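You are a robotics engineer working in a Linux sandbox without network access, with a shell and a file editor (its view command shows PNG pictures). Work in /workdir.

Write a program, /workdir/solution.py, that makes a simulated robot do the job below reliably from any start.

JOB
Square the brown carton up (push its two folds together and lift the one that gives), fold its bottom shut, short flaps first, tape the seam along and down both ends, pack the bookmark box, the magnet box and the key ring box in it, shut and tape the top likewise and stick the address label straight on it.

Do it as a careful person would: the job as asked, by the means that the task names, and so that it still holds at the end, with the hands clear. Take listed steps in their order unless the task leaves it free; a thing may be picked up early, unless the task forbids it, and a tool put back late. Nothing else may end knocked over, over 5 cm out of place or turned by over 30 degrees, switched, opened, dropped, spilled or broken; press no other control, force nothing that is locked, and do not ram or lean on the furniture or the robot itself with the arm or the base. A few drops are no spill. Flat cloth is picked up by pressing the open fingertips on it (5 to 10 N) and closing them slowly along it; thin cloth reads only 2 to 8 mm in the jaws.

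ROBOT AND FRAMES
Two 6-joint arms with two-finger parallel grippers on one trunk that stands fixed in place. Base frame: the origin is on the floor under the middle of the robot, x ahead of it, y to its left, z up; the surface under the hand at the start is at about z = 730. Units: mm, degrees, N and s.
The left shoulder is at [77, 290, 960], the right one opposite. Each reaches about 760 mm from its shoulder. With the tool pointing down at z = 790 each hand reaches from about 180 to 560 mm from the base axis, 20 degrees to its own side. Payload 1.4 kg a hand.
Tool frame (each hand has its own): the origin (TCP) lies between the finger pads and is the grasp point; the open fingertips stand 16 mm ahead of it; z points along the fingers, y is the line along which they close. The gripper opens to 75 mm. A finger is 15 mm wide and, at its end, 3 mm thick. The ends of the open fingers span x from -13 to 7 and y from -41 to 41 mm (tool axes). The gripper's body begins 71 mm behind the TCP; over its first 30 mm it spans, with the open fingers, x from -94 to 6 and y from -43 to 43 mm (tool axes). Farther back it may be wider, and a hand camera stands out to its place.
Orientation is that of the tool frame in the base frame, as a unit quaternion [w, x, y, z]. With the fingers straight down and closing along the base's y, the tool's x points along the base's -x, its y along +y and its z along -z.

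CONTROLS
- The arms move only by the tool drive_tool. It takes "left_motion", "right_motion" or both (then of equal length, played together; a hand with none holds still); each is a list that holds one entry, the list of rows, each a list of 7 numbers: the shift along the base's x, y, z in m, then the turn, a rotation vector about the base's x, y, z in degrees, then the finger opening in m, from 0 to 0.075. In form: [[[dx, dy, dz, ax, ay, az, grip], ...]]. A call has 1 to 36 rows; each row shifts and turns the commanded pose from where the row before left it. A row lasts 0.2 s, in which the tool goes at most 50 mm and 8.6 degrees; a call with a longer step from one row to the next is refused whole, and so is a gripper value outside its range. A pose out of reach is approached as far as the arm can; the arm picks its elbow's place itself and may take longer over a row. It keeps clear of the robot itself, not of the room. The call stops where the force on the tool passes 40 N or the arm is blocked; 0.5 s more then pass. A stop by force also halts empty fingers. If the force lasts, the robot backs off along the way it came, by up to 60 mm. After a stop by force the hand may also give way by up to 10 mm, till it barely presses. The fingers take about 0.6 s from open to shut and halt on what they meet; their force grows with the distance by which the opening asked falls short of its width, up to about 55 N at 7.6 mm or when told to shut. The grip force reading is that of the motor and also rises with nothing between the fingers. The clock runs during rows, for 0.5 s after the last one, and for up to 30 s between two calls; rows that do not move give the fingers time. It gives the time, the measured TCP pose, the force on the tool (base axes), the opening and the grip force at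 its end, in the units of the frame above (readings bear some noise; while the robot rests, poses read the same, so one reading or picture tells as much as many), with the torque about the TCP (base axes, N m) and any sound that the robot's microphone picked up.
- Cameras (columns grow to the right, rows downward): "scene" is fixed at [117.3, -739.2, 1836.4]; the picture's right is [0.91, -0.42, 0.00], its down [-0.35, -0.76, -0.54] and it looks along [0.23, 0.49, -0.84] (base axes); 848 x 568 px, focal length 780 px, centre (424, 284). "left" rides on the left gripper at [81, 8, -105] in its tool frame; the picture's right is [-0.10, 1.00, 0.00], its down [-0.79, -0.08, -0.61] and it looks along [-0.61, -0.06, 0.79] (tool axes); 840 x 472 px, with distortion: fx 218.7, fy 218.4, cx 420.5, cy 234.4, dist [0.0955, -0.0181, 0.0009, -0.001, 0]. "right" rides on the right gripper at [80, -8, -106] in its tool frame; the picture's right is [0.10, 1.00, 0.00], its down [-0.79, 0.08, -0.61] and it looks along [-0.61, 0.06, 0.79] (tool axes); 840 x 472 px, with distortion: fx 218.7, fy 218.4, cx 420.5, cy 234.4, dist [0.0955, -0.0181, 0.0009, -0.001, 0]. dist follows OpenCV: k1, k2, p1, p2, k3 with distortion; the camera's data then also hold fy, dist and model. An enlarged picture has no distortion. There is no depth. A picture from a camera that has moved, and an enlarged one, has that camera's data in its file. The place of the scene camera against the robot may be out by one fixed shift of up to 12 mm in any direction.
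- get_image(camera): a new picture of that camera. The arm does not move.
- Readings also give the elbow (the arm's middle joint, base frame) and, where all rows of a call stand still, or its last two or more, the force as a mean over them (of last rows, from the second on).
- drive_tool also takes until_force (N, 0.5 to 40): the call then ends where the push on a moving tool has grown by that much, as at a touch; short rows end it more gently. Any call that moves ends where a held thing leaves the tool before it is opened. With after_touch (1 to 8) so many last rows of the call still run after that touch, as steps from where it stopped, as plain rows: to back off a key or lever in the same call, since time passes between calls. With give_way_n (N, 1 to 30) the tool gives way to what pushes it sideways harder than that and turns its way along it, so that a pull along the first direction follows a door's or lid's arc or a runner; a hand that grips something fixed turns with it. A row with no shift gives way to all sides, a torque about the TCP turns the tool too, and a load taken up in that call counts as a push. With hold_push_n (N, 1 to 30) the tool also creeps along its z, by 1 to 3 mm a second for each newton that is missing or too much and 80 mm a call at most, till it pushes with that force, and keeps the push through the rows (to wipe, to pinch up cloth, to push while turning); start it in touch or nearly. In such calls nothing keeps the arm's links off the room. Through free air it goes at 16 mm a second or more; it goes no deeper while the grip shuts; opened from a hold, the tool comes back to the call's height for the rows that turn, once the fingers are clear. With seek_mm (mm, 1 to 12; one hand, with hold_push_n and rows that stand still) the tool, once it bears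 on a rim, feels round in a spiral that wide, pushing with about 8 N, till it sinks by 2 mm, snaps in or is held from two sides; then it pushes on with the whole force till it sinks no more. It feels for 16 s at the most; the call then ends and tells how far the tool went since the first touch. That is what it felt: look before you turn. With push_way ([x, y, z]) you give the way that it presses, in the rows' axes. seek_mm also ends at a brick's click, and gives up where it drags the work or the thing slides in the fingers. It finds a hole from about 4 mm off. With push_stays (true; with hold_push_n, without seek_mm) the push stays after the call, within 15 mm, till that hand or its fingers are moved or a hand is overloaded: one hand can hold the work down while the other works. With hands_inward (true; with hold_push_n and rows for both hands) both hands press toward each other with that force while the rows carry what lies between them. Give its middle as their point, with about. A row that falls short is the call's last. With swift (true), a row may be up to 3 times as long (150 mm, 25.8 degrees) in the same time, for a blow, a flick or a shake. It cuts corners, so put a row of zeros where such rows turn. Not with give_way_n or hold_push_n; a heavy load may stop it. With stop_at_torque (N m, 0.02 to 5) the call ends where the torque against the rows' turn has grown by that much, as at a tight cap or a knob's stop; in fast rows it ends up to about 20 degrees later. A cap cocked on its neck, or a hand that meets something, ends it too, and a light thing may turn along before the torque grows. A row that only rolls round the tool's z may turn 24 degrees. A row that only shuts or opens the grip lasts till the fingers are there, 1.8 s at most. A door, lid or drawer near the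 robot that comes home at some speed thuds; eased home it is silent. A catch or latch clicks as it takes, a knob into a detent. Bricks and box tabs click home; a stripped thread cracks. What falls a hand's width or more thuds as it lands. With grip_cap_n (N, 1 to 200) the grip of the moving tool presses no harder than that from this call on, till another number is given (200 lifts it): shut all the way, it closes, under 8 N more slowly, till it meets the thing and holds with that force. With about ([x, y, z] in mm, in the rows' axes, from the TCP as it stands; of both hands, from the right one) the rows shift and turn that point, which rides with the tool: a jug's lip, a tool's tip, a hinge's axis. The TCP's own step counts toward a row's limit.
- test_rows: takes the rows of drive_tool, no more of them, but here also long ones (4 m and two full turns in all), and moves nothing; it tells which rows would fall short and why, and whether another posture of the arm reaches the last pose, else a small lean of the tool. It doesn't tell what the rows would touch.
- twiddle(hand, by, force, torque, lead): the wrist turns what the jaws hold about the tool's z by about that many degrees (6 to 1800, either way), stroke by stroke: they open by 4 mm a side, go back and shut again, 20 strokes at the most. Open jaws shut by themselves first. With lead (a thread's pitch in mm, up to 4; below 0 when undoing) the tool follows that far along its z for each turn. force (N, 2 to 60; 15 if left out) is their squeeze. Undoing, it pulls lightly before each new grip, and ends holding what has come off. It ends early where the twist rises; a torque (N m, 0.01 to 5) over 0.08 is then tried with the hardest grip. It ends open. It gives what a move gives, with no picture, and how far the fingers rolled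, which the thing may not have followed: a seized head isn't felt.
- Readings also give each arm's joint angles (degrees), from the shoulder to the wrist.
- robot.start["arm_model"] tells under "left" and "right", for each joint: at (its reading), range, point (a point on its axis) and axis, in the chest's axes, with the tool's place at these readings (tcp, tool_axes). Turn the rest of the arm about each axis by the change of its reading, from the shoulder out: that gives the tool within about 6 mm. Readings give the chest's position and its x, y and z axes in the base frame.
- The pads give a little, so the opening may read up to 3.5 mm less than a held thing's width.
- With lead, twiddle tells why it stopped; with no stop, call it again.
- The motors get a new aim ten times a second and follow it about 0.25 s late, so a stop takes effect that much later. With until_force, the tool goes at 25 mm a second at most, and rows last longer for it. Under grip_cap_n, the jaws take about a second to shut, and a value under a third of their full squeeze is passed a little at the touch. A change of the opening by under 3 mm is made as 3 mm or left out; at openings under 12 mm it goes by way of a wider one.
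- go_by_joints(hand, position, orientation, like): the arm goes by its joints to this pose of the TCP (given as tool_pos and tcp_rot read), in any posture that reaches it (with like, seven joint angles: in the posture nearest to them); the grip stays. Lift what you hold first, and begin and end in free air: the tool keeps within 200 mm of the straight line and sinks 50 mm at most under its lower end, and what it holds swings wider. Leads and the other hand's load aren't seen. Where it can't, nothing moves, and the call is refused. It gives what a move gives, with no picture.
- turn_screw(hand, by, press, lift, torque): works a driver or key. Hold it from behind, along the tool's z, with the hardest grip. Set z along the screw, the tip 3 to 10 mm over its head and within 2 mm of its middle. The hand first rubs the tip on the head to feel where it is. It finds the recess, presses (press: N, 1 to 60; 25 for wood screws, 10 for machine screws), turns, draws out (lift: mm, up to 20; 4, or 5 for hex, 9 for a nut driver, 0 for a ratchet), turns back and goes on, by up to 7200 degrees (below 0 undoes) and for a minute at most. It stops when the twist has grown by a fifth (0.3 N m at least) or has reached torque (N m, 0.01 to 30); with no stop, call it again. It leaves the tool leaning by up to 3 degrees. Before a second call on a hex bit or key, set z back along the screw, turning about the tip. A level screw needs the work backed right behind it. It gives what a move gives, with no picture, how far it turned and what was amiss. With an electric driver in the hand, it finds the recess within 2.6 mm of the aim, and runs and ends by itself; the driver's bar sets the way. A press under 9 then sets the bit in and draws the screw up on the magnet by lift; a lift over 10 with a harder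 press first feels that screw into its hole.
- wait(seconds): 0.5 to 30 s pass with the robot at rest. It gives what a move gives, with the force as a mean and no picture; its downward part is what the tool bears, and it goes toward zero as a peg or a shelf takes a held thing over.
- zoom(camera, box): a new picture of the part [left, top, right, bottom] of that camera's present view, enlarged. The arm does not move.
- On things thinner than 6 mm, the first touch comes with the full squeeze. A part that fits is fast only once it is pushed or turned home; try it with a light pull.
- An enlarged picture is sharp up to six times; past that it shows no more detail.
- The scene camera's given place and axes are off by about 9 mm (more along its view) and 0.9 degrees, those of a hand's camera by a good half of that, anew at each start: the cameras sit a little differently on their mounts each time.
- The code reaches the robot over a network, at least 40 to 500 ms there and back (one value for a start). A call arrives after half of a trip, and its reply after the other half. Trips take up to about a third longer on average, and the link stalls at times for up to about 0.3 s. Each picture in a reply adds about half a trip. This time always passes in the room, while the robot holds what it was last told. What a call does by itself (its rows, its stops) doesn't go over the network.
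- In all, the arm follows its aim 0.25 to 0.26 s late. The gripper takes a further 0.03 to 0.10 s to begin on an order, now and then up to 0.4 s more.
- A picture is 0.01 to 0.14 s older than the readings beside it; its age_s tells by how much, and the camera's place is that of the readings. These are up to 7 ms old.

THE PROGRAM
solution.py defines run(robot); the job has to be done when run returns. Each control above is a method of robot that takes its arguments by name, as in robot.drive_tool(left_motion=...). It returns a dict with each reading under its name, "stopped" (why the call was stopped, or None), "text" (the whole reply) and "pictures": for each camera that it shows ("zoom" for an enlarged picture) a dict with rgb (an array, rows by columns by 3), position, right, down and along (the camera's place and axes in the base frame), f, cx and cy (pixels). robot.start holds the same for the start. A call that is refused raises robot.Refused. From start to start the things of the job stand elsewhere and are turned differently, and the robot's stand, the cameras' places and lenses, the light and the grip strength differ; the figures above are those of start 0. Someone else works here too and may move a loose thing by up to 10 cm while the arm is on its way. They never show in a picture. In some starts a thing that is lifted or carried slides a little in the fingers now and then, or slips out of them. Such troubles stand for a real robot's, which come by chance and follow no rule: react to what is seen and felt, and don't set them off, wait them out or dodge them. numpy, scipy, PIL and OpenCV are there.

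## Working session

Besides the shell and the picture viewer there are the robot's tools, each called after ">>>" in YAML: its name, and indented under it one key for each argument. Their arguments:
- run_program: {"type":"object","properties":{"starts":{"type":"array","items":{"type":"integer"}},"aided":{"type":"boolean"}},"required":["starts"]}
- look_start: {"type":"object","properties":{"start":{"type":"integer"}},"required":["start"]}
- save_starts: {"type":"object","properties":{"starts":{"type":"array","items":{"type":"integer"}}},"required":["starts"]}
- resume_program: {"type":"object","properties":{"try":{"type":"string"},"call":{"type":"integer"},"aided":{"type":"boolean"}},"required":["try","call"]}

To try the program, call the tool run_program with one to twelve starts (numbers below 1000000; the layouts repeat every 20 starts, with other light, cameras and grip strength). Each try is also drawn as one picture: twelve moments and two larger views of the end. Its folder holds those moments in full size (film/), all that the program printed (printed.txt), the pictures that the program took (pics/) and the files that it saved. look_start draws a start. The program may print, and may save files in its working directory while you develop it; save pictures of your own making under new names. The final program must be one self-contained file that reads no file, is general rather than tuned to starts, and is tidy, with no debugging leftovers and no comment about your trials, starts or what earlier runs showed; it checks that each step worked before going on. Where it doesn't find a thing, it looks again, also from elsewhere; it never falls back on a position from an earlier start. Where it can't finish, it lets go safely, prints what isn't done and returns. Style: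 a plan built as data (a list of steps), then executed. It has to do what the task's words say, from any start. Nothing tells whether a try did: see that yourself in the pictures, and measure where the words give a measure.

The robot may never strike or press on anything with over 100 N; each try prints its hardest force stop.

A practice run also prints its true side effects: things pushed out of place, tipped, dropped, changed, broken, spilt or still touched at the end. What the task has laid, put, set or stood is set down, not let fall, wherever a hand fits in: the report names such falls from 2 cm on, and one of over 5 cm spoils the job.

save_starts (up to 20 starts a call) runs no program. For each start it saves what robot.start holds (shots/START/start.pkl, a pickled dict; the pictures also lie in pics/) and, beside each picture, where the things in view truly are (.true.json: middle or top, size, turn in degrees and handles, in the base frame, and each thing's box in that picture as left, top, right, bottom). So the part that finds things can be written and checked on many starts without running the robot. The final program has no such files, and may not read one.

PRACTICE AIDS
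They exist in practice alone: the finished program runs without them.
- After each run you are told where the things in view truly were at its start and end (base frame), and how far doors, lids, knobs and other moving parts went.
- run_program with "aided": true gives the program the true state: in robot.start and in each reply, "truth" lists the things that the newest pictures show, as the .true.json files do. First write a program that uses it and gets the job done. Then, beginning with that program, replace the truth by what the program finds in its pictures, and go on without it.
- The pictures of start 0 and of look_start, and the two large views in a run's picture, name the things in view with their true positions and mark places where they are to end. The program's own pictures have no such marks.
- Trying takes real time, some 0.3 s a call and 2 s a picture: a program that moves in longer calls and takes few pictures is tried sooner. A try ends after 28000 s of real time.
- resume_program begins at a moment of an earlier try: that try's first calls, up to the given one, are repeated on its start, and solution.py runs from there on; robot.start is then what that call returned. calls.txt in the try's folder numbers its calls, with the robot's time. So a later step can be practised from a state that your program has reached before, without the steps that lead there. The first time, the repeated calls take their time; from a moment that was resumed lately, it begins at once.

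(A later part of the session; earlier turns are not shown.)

View /workdir/w/a.png

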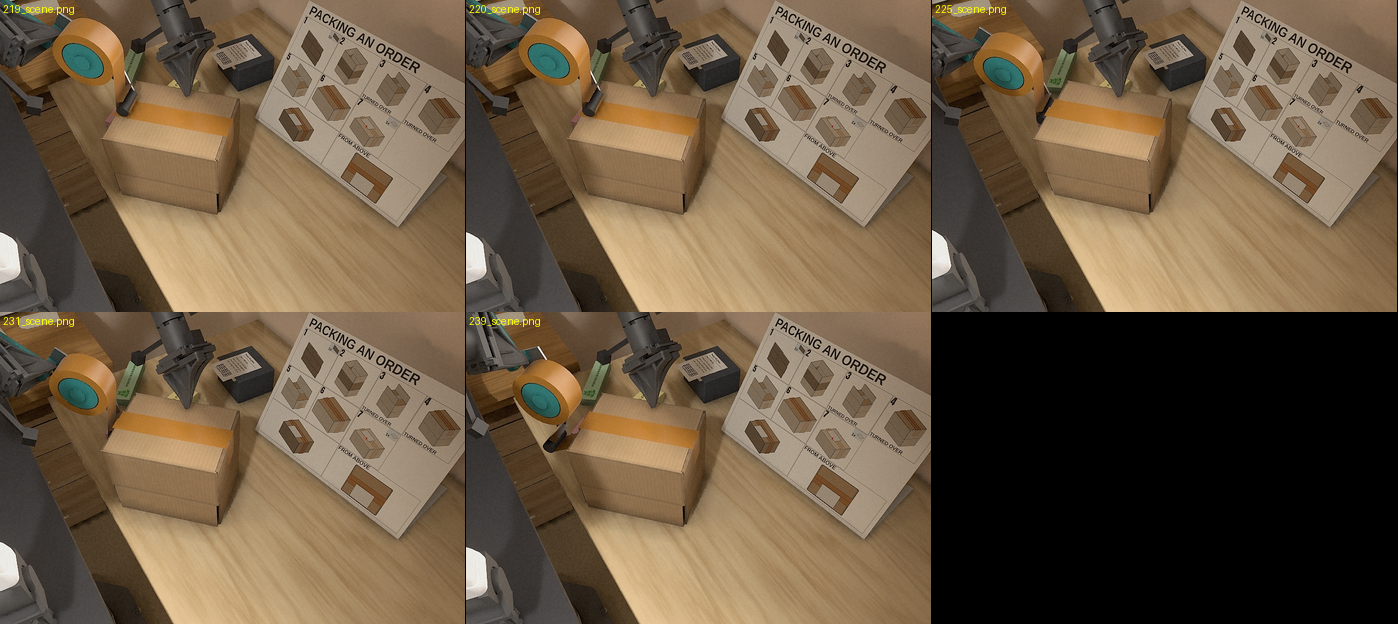

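```bash
cd /workdir; ls; ls dev; wc -l dev/*.py | tail -80; cat dev/lib.py
```

```text
__pycache__
dev
pics
runs
shots
solution.py
start0
w
L
Z
a1.py
a2.py
a3.py
an.py
c1.py
c2.py
c3.py
c4.py
c5.py
c6.py
c7.py
c8.py
cam.py
dry
g1.py
g2.py
g3.py
g4.py
g5.py
g6.py
g7.py
g8.py
g9.py
hdr.py
kin.py
lay.py
lib.py
mk
mont.py
t1.py
t10.py
t11.py
t12.py
t13.py
t14.py
t15.py
t16.py
t17.py
t18.py
t19.py
t2.py
t20.py
t21.py
t22.py
t23.py
t24.py
t25.py
t3.py
t4.py
t5.py
t6.py
t7.py
t8.py
t9.py
u.py
   14 dev/a1.py
   25 dev/a2.py
   16 dev/a3.py
    8 dev/an.py
   16 dev/c1.py
   23 dev/c2.py
   71 dev/c3.py
   21 dev/c4.py
   34 dev/c5.py
   50 dev/c6.py
   40 dev/c7.py
   40 dev/c8.py
   12 dev/cam.py
   16 dev/g1.py
   10 dev/g2.py
   17 dev/g3.py
    5 dev/g4.py
   12 dev/g5.py
   24 dev/g6.py
   20 dev/g7.py
   17 dev/g8.py
   26 dev/g9.py
    4 dev/hdr.py
   58 dev/kin.py
   32 dev/lay.py
  110 dev/lib.py
   21 dev/mont.py
   30 dev/t1.py
   18 dev/t10.py
    5 dev/t11.py
   15 dev/t12.py
   19 dev/t13.py
    8 dev/t14.py
   11 dev/t15.py
    4 dev/t16.py
    3 dev/t17.py
    4 dev/t18.py
   12 dev/t19.py
   16 dev/t2.py
    3 dev/t20.py
    5 dev/t21.py
    8 dev/t22.py
    4 dev/t23.py
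   14 dev/t24.py
   11 dev/t25.py
   20 dev/t3.py
   28 dev/t4.py
   12 dev/t5.py
   20 dev/t6.py
   29 dev/t7.py
   32 dev/t8.py
    4 dev/t9.py
   11 dev/u.py
 1088 total
import cv2, pickle
H=('left','right')
def rotvec(R): return np.degrees(Rot.from_matrix(R).as_rotvec())
def V(*a): return np.array(a,float)
class Bot:
    def __init__(s,robot):
        s.rb=robot; s.r=robot.start
        if 'left_tool_pos' not in s.r: s.r=robot.wait(seconds=0.5)
        s.cmd={h:s.held(h) for h in H}
        s.g={h:(s.r[h+'_finger_gap'] if s.r[h+'_finger_force']<5 else 0) for h in H}
        s.truth={}; s.note(robot.start); s.n=0
    def note(s,r):
        for t in r.get('truth',[]): s.truth[t['name'].replace('brown carton ','')]=t
    def pose(s,h): return np.array(s.r[h+'_tool_pos']),quat2R(s.r[h+'_tcp_rot'])
    def force(s,h): return np.array(s.r[h+'_contact_force'])
    def held(s,h):
        q=np.array(s.r[h+'_joint angles'])[[0,1,3,4,5,6]]; J=jac(h,q); F=s.force(h); p,R=s.pose(h)
        if np.linalg.norm(F)<2.8: return p,R
        p0,R0=fk(h,q); p1,R1=fk(h,q-np.degrees((J[:3].T@F/1000+J[3:].T@s.r[h+'_torque'])/KJ)); return p+p1-p0,R1@R0.T@R
    def sync(s,h): s.cmd[h]=s.pose(h)
    def go(s,*steps,v=25,w=7,tag=None,lax=False,**kw):
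        """each step: dict(left=(p,R,g), right=..., n=rows); None keeps"""
        hands=[h for h in H if any(h in st for st in steps)]
        cur={h:(s.cmd[h][0],s.cmd[h][1],s.g[h]) for h in hands}
        seq={h:[] for h in hands}
        for st in steps:
            tgt={}; n=st.get('n',1)
            for h in hands:
                t=tuple(st.get(h,()))+(None,)*3
                tgt[h]=tuple(c if x is None else x for c,x in zip(cur[h],t[:3]))
                n=max(n,int(np.ceil(np.linalg.norm(tgt[h][0]-cur[h][0])/st.get('v',v)-1e-6)),int(np.ceil(np.linalg.norm(rotvec(tgt[h][1]@cur[h][1].T))/w-1e-6)))
            for h in hands:
                dr=rotvec(tgt[h][1]@cur[h][1].T)
                for i in range(1,n+1):
                    seq[h].append((cur[h][0]+(np.asarray(tgt[h][0])-cur[h][0])*i/n,rv(dr*i/n)@cur[h][1],tgt[h][2]))
                cur[h]=(np.asarray(tgt[h][0],float),tgt[h][1],tgt[h][2])
        N=len(seq[hands[0]])
        for h in hands:
            bad=[(i,ik(h,p,R)) for i,(p,R,g) in enumerate(seq[h]) if ik(h,p,R)[1]<0]
            if bad: raise RuntimeError(f'unreachable {tag} {h} {len(bad)} {bad[-1]} {seq[h][bad[-1][0]][0]}')
        for a in range(0,N,36):
            args={}
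            for h in hands:
                rows=[]; p0,R0=s.cmd[h]
                for p,R,g in seq[h][a:a+36]:
                    rows.append([*((p-p0)/1000).tolist(),*rotvec(R@R0.T).tolist(),float(np.clip(g,0,75))/1000]); p0,R0=p,R
                args[h+'_motion']=[rows]; s.cmd[h]=(p0,R0); s.g[h]=g
            s.r=s.rb.drive_tool(**args,**kw); s.note(s.r); s.n+=1
            extra=[l for l in s.r['text'].split('\n') if not l.startswith(('left_','right_','time_s','chest','left joints','right joints','stops so far'))]
            if extra: print('  >>',tag,s.n,' | '.join(extra)[:260])
            pickle.dump(({k:v for k,v in s.r.items() if k not in('pictures',)},dict(s.cmd)),_rec); _rec.flush()
            if s.r['stopped'] or any('short' in l for l in extra):
                for h in hands: s.sync(h)
                if s.r['stopped'] and 'until_force' not in kw and not lax: s.show('STOP '+s.r['stopped']); s.look(); raise RuntimeError(s.r['stopped'])
                if s.r['stopped']: break
        if tag: s.show(tag,hands)
        return s.r['stopped']
    def joints(s,h,p,R,**kw):
        s.r=s.rb.go_by_joints(hand=h,position=list(map(float,p)),orientation=list(map(float,R2quat(R))),**kw); s.note(s.r); s.n+=1; s.sync(h)
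    def show(s,tag,hands=H):
        print(f'#{s.n} {tag} t={s.r["time_s"]:.0f}',*[f'{h[0].upper()}{s.pose(h)[0]} F{s.force(h)} g{s.r[h+"_finger_gap"]:.0f}' for h in hands],s.angles())
    def angles(s):
        T=s.truth; o=''
        f=lambda n:(f'{T[n]["now"]:.0f}' if n in T else '?')
        if 'inside' in T: o+=f'in{T["inside"]["top"]} y{T["inside"]["yaw"]:.0f} '
        o+='w'+f('left wall')
        for e in('bottom','top'): o+=' '+e[0]+':'+','.join(f(f'{a} {e} flap') for a in('left','right','front','back'))
        return o
    def look(s,cam='scene',box=None):
        r=s.rb.get_image(camera=cam) if box is None else s.rb.zoom(camera=cam,box=[int(b) for b in box]); s.note(r); s.n+=1
        return r['pictures'][cam if box is None else 'zoom']
    def zoom_at(s,p,size,cam='scene'):
        c=s.rb.start['pictures']['scene'] if 'scene' in s.rb.start['pictures'] else s.look()
        d=np.asarray(p)-c['position']; z=d@c['along']; u=c['cx']+c['f']*(d@c['right'])/z; v=c['cy']+c['f']*(d@c['down'])/z; r=min(c['f']*size/z/2,283)
        u=np.clip(u,1.49*r,848-1.49*r); v=np.clip(v,r,568-r)
        return s.look('scene',[u-1.49*r,v-r,u+1.49*r,v+r])
    def wait(s,t):
        s.r=s.rb.wait(seconds=t); s.note(s.r); s.n+=1
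def tool(az,tilt=0,roll=0):
    """fingers down, leaning by tilt toward heading az; at roll 0 the camera is behind"""
    return Rz(az)@Ry(-tilt)@DOWN@Rz(roll)
import builtins
_log=open('log.txt','w')
def print(*a,**k): builtins.print(*a,**k,file=_log,flush=True)
_rec=open('rec.pkl','wb')
KJ=np.array([300,300,280,17,15,12.])
def loaded(h,p,R,F,at=(3,0,16),*more):
    """the aim that leaves the hand at p,R while it pushes with F at the tool point `at`"""
    q=ik(h,p,R)[0]; J=jac(h,q); F=np.asarray(F,float)
    tau=J[:3].T@F/1000+J[3:].T@np.cross(R@np.asarray(at,float)/1000,F)
    for F,at in more: tau=tau+J[:3].T@F/1000+J[3:].T@np.cross(R@np.asarray(at,float)/1000,F)
    return fk(h,q+np.degrees(tau/KJ))
TIP=V(3,0,16)
def touch(b,h,d=30,f=4):
    b.go({h:(b.cmd[h][0]+[0,0,-d],)},v=4,until_force=f); return b.pose(h)[0][2]
def shift(b,h,d,**kw): return b.go({h:(b.cmd[h][0]+d,)},**kw)
DRY=globals().get('DRY',False)
def travel(b,tag=None,**goal):
    """straight in joint space"""
    Q={}
    for h,t in goal.items():
        q1,m=ik(h,t[0],t[1])
        if m<0: raise RuntimeError(f'unreachable goal {tag} {h} {t[0]} {q1}')
        q0,m=ik(h,*b.cmd[h]); q0=np.clip(q0,LIM[:,0]+.5,LIM[:,1]-.5); Q[h]=(q0,q1,t[2] if len(t)>2 else None)
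    n=1
    while any(np.linalg.norm(A[0]-B[0])>45 or np.linalg.norm(rotvec(A[1]@B[1].T))>8.3 for h,(q0,q1,g) in Q.items() for i in range(n) for A,B in[(fk(h,q0+(q1-q0)*i/n),fk(h,q0+(q1-q0)*(i+1)/n))]): n+=1
    b.go(*[{h:(*fk(h,q0+(q1-q0)*i/n),g) for h,(q0,q1,g) in Q.items()} for i in range(1,n+1)],v=49,w=8.5,tag=tag)
PARK={'left':(V(250,380,1040),tool(25,20)),'right':(V(170,-540,1020),tool(-65,20))}
def press(b,h,f,n=8,way=(0,0,-1)):
    b.go({h:(),'n':n},hold_push_n=f,push_way=list(map(float,way)),push_stays=True,tag='press',lax=True); b.sync(h)
```

```bash
cd /workdir/dev; cat kin.py; cat c8.py; cat t23.py t24.py t25.py; cat mk
```

```text
import numpy as np
from scipy.spatial.transform import Rotation as Rot
np.set_printoptions(precision=1,suppress=True,linewidth=200)
BASE={'left':np.array([60.,300.,960.]),'right':np.array([60.,-300.,960.])}
LIM=np.array([[-148,173],[-88,118],[2,175],[-88,88],[2,178],[-118,118]],float)
import cv2, math
def rv(v): return cv2.Rodrigues(np.radians(np.asarray(v,float)))[0]
def cs(a): return math.cos(math.radians(a)),math.sin(math.radians(a))
def Rz(a): c,s=cs(a); return np.array([[c,-s,0],[s,c,0],[0,0,1]])
def Ry(a): c,s=cs(a); return np.array([[c,0,s],[0,1,0],[-s,0,c]])
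def Rx(a): c,s=cs(a); return np.array([[1,0,0],[0,c,-s],[0,s,c]])
def unit(v):
    v=np.asarray(v,float); return v/np.linalg.norm(v)
def quat2R(q): return Rot.from_quat([q[1],q[2],q[3],q[0]]).as_matrix()
def R2quat(R):
    q=Rot.from_matrix(R).as_quat(); return [q[3],q[0],q[1],q[2]]
def frame(z,x):
    z=unit(z); x=np.asarray(x,float); x=unit(x-z*(x@z)); return np.column_stack([x,np.cross(z,x),z])
DOWN=frame([0,0,-1],[-1,0,0])
T0=np.array([[0,0,1],[0,1,0],[-1,0,0.]])
def fk(h,q,full=False):
    s=1 if h=='right' else -1
    R=Rz(s*q[0]); p=BASE[h]+R@[20,0,0]; pts=[p]
    R=R@Ry(q[1]); p=p+R@[0,0,264]; pts.append(p)
    R=R@Ry(q[2]-90); p=p+R@[245,0,60]; pts.append(p)
    R=R@Ry(q[3]); p=p+R@[74,0,0]; pts.append(p)
    R=R@Rz(-s*(q[4]-90))@Rx(s*q[5]); p=p+R@[166.3,0,-44]; pts.append(p)
    return (p,R@T0,pts) if full else (p,R@T0)
def ik(h,p,R):
    """joint angles and the least margin to a limit (deg); None when out of reach"""
    s=1 if h=='right' else -1
    w=np.asarray(p,float)-44*R[:,0]-166.3*R[:,2]-BASE[h]
    a=np.degrees(np.arctan2(w[1],w[0])); Q=Rz(-a); w=Q@w; z=Q@R[:,2]
    pitch=np.degrees(np.arctan2(-z[2],z[0])); yaw=np.degrees(np.arcsin(np.clip(z[1],-1,1)))
    r=w[0]-20-74*np.cos(np.radians(pitch)); hgt=w[2]+74*np.sin(np.radians(pitch))
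    d=np.hypot(r,hgt); L1=264; L2=np.hypot(245,60)
    c=(d*d-L1*L1-L2*L2)/(2*L1*L2)
    if abs(c)>1: return None,-abs(d-L1-L2)/3-10
    e=np.degrees(np.arccos(c))
    q2=np.degrees(np.arctan2(r,hgt))-np.degrees(np.arctan2(L2*np.sin(np.radians(e)),L1+L2*c))
    q3=e+np.degrees(np.arctan2(60,245))
    q4=(pitch-(q2+q3-90)+180)%360-180
    M=(Rz(a)@Ry(pitch)@Rz(yaw)).T@R@T0.T
    q=np.array([s*a,q2,q3,q4,90-s*yaw,s*np.degrees(np.arctan2(M[2,1],M[1,1]))])
    return q,min((q-LIM[:,0]).min(),(LIM[:,1]-q).min(),e)
def jac(h,q):
    """6x6: mm and rad of the TCP per rad of the joints"""
    p,R=fk(h,q); J=np.zeros((6,6))
    for j in range(6):
        p2,R2=fk(h,q+0.01*np.eye(6)[j]); J[:3,j]=p2-p; J[3:,j]=Rot.from_matrix(R2@R.T).as_rotvec()
    return J/np.radians(.01)
if __name__=='__main__':
    import pickle
    for s in range(5):
        S=pickle.load(open(f'/workdir/shots/{s}/start.pkl','rb'))
        for h in BASE:
            q=np.array(S[h+'_joint angles'])[[0,1,3,4,5,6]]
            p,R=fk(h,q); print(p-S[h+'_tool_pos'],Rot.from_matrix(R.T@quat2R(S[h+'_tcp_rot'])).magnitude()*57.3, ik(h,S[h+'_tool_pos'],quat2R(S[h+'_tcp_rot']))[0]-q)
ROLLER=V(142,-51,0); N0=np.array([[0,1,0],[0,0,-1],[-1,0,0.]])
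GP,GR=V(-38,-17,0),tool(0,18,180)
def gun(b):
    b.look('right'); t=[t for n,t in b.truth.items() if 'gun' in n]
    return {k:t[0].get(k) for k in('centre','yaw','tilt','handles')} if t else dict(centre=[439,-498,759],yaw=3)
def take_gun(b):
    travel(b,right=(V(400,-510,900),tool(0),60)); t=gun(b); print(t); c=V(*t['centre']); Q=Rz(t['yaw']); h='right'
    G=V(-60,-17,0); at=lambda Q,up,g:{h:(c+Q@G+[0,0,up],Q@tool(0),g)}
    travel(b,**at(Q,110,60)); b.go(at(Q,0,60),tag='at handle'); b.go(at(Q,0,0),grip_cap_n=200,tag='grip')
    Q1=Rz(45); b.go(at(Q,15,0),v=8,tag='lift'); print(gun(b)); b.go(at(Q1,15,0),at(Q1,0,0),v=8,w=5,tag='turned'); b.go(at(Q1,0,60)); b.go(at(Q1,120,60))
    t=gun(b); print(t); c=V(*t['centre']); Q=Q1 if DRY else Rz(t['yaw'])
    at=lambda up,g:{h:(c+Q@GP+[0,0,up],Q@GR,g)}
    travel(b,**at(110,60)); b.go(at(0,60),tag='at handle'); b.go(at(0,0),tag='grip'); print(gun(b)); b.go(at(120,0),v=15,tag='lift'); b.zoom_at(c+[0,0,120],250); print(gun(b))
def gunpose(c,Q,u,dz,psi,w=0):
    R=Q@Rz(-90)@N0@Rz(psi); o=c+Q@[w,u,52.7+dz]; return (o+R@(GP-ROLLER),R@GR,0)
def gunframe(b):
    t=gun(b); p,R=b.pose('right'); Rg=R@GR.T
    if DRY: return p+Rg@(ROLLER-GP),Rg
    a=unit(Rg@[-94,-17,0]); m=unit(V(*t['handles'][0])-t['centre']); Rg=rv(np.degrees(np.cross(a,m)))@Rg
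    return V(*t['centre'])+Rg@ROLLER,Rg
def where(b,tag,pic=True):
    b.look(); c,Q=upright(b); o,Rg=gunframe(b); print('   ',tag,'roller w,u,dz',Q.T@(o-c)-[0,0,52.7],'rot',rotvec(Q.T@Rg@(Rz(-90)@N0).T),'c',c)
    if pic: b.zoom_at(o,200)
class Gun:
    def __init__(s,b,c,Q): s.b,s.c,s.Q=b,c+[0,0,52.7],Q; s.dp=V(0,0,0); s.dR=np.eye(3); s.off=V(0,0,0); s.offR=np.eye(3)
    def rot(s,psi): return s.Q@Rz(-90)@N0@Rz(psi)
    def read(s):
        p,R=s.b.pose('right'); R=R@GR.T; return s.Q.T@(p+R@(ROLLER-GP)-s.c)+s.off,s.offR@R
    def calib(s):
        o,Rg=gunframe(s.b); x,R=s.read(); s.off=s.off+s.Q.T@(o-s.c)-x; s.offR=Rg@R.T@s.offR; print('off',s.off,rotvec(s.offR))
    def at(s,u,dz,psi,pu=0,pz=0):
        R=s.dR@s.rot(psi); p=s.c+s.Q@(V(0,u,dz)+s.dp)+R@(GP-ROLLER)
        return dict(right=(*loaded('right',p,R@GR,s.Q@[0,pu,-pz],GR.T@(ROLLER-GP),(V(0,0,4.6),GR.T@(V(20,-10,0)-GP))),0))
    def go(s,u,dz,psi,pu=0,pz=0,free=(1,1,1),v=8,tag=None):
        s.b.go(s.at(u,dz,psi,pu,pz),v=v,w=4); x,R=s.read(); s.dp=s.dp+.7*V(*free)*(V(0,u,dz)-x)
        e=s.Q.T@rotvec(s.rot(psi)@R.T)*V(min(free),1,1); s.dR=rv(s.Q@e*.5)@s.dR
        print('#%d'%s.b.n,tag or '',(u,dz,psi),'at',x,'e',e,'dp',s.dp,'F',s.Q.T@s.b.force('right'),'L',s.Q.T@s.b.force('left'))
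def gun_boxes(o,R):
    at=lambda p:o+R@(V(*p)-ROLLER)
    return [box(at((45,8,0)),R@Rz(a),[52,22,29]) for a in(0,45,90,135)]+[box(at((-80,-17,0)),R,[75,11,20]),box(at((115,-35,0)),R,[38,28,29])]
def run(robot):
    b=Bot(robot); b.look(); b.show('start')
    longs(b,(410,-100),46); travel(b,right=PARK['right']); b.look(); b.show('x'); c,Q=upright(b)
    take_gun(b); travel(b,right=gunpose(c,Q,-200,30,5),tag='up'); b.go(dict(right=gunpose(c,Q,-165,-30,5)),tag='beside'); b.look()
def run(robot):
    b=Bot(robot); b.g['left']=34; b.look(); b.show('start'); c,Q=upright(b)
    shift(b,'left',Q@[0,6,9],v=4,tag='less'); c,Q=upright(b); G=Gun(b,c,Q)
    G.calib(); G.go(-150,-42,2); G.go(-135,-42,2); G.calib(); G.go(-128,-42,2)
    for dz in(-42,-24,-6): G.go(-125,dz,2,pu=4.5,free=(1,0,1))
    G.go(-124,7,2,pu=1,free=(1,0,1)); G.go(-120,16,4,free=(1,0,1));  G.go(-108,15,8,free=(1,0,1))
    for u in(-104,-80,-55,-30,-5,15): G.go(u,11.5,10,pz=7,free=(1,1,0))
    where(b,'top')
    RN=b.pose('left')[1]; b.go(dict(left=(b.pose('left')[0]+[0,0,3],RN)),v=4,tag='L easy'); shift(b,'left',[0,0,30],tag='L up')
    RA=Q@tool(-135,48,-30); A=lambda u,w,up,F=0:(*loaded('left',c+Q@[w,u,52.7+up]-RA@TIP,RA,[0,0,-F]),0)
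    b.go(dict(left=(b.cmd['left'][0]+Q@[70,20,15],)),dict(left=A(30,110,40)),tag='L aside')
    for u,ps in((40,20),(62,30),(84,40),(104,48)): G.go(u,11.5,ps,pz=7,free=(1,1,0))
    where(b,'edge')
    b.go(dict(left=A(-15,50,30)),dict(left=A(-15,50,6))); b.go(dict(left=A(-15,50,3,13)),v=5,tag='anchor'); b.look()
def run(robot):
    b=Bot(robot); b.look(); b.show('start'); c,Q=upright(b); G=Gun(b,c,Q)
    G.calib(); G.go(135,14,50,free=(1,0,0)); G.go(140,-20,50); G.go(132,-22,50); where(b,'beside',False)
    for dz in(-22,-8,-25,-42): G.go(125,dz,50,pu=-4.5,free=(1,0,1))
    where(b,'wall',False); G.go(140,-42,50,free=(1,0,1))
    for u,dz,ps in((150,-42,35),(165,-42,20),(185,-30,20),(205,-10,20),(230,20,20),(230,60,20)): G.go(u,dz,ps)
    b.look()
    b.go(dict(right=(b.cmd['right'][0]+[0,0,40],)),dict(left=(b.cmd['left'][0]+[0,0,80],)))
    travel(b,left=(c+Q@[170,150,150],Q@tool(-110,40)))
    travel(b,right=gunpose(c,Q,-200,60,5))
    p=c+Q@[0,210,20]; travel(b,left=(p,Q@tool(-90,55),75)); b.look('left'); b.look('left',[210,40,630,280]); b.look()
#!/bin/bash
cd /workdir/dev; (sed '/^if __name__/,$d' kin.py; cat lib.py; cat "$@") > ../solution.py; python3 -m py_compile ../solution.py
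```

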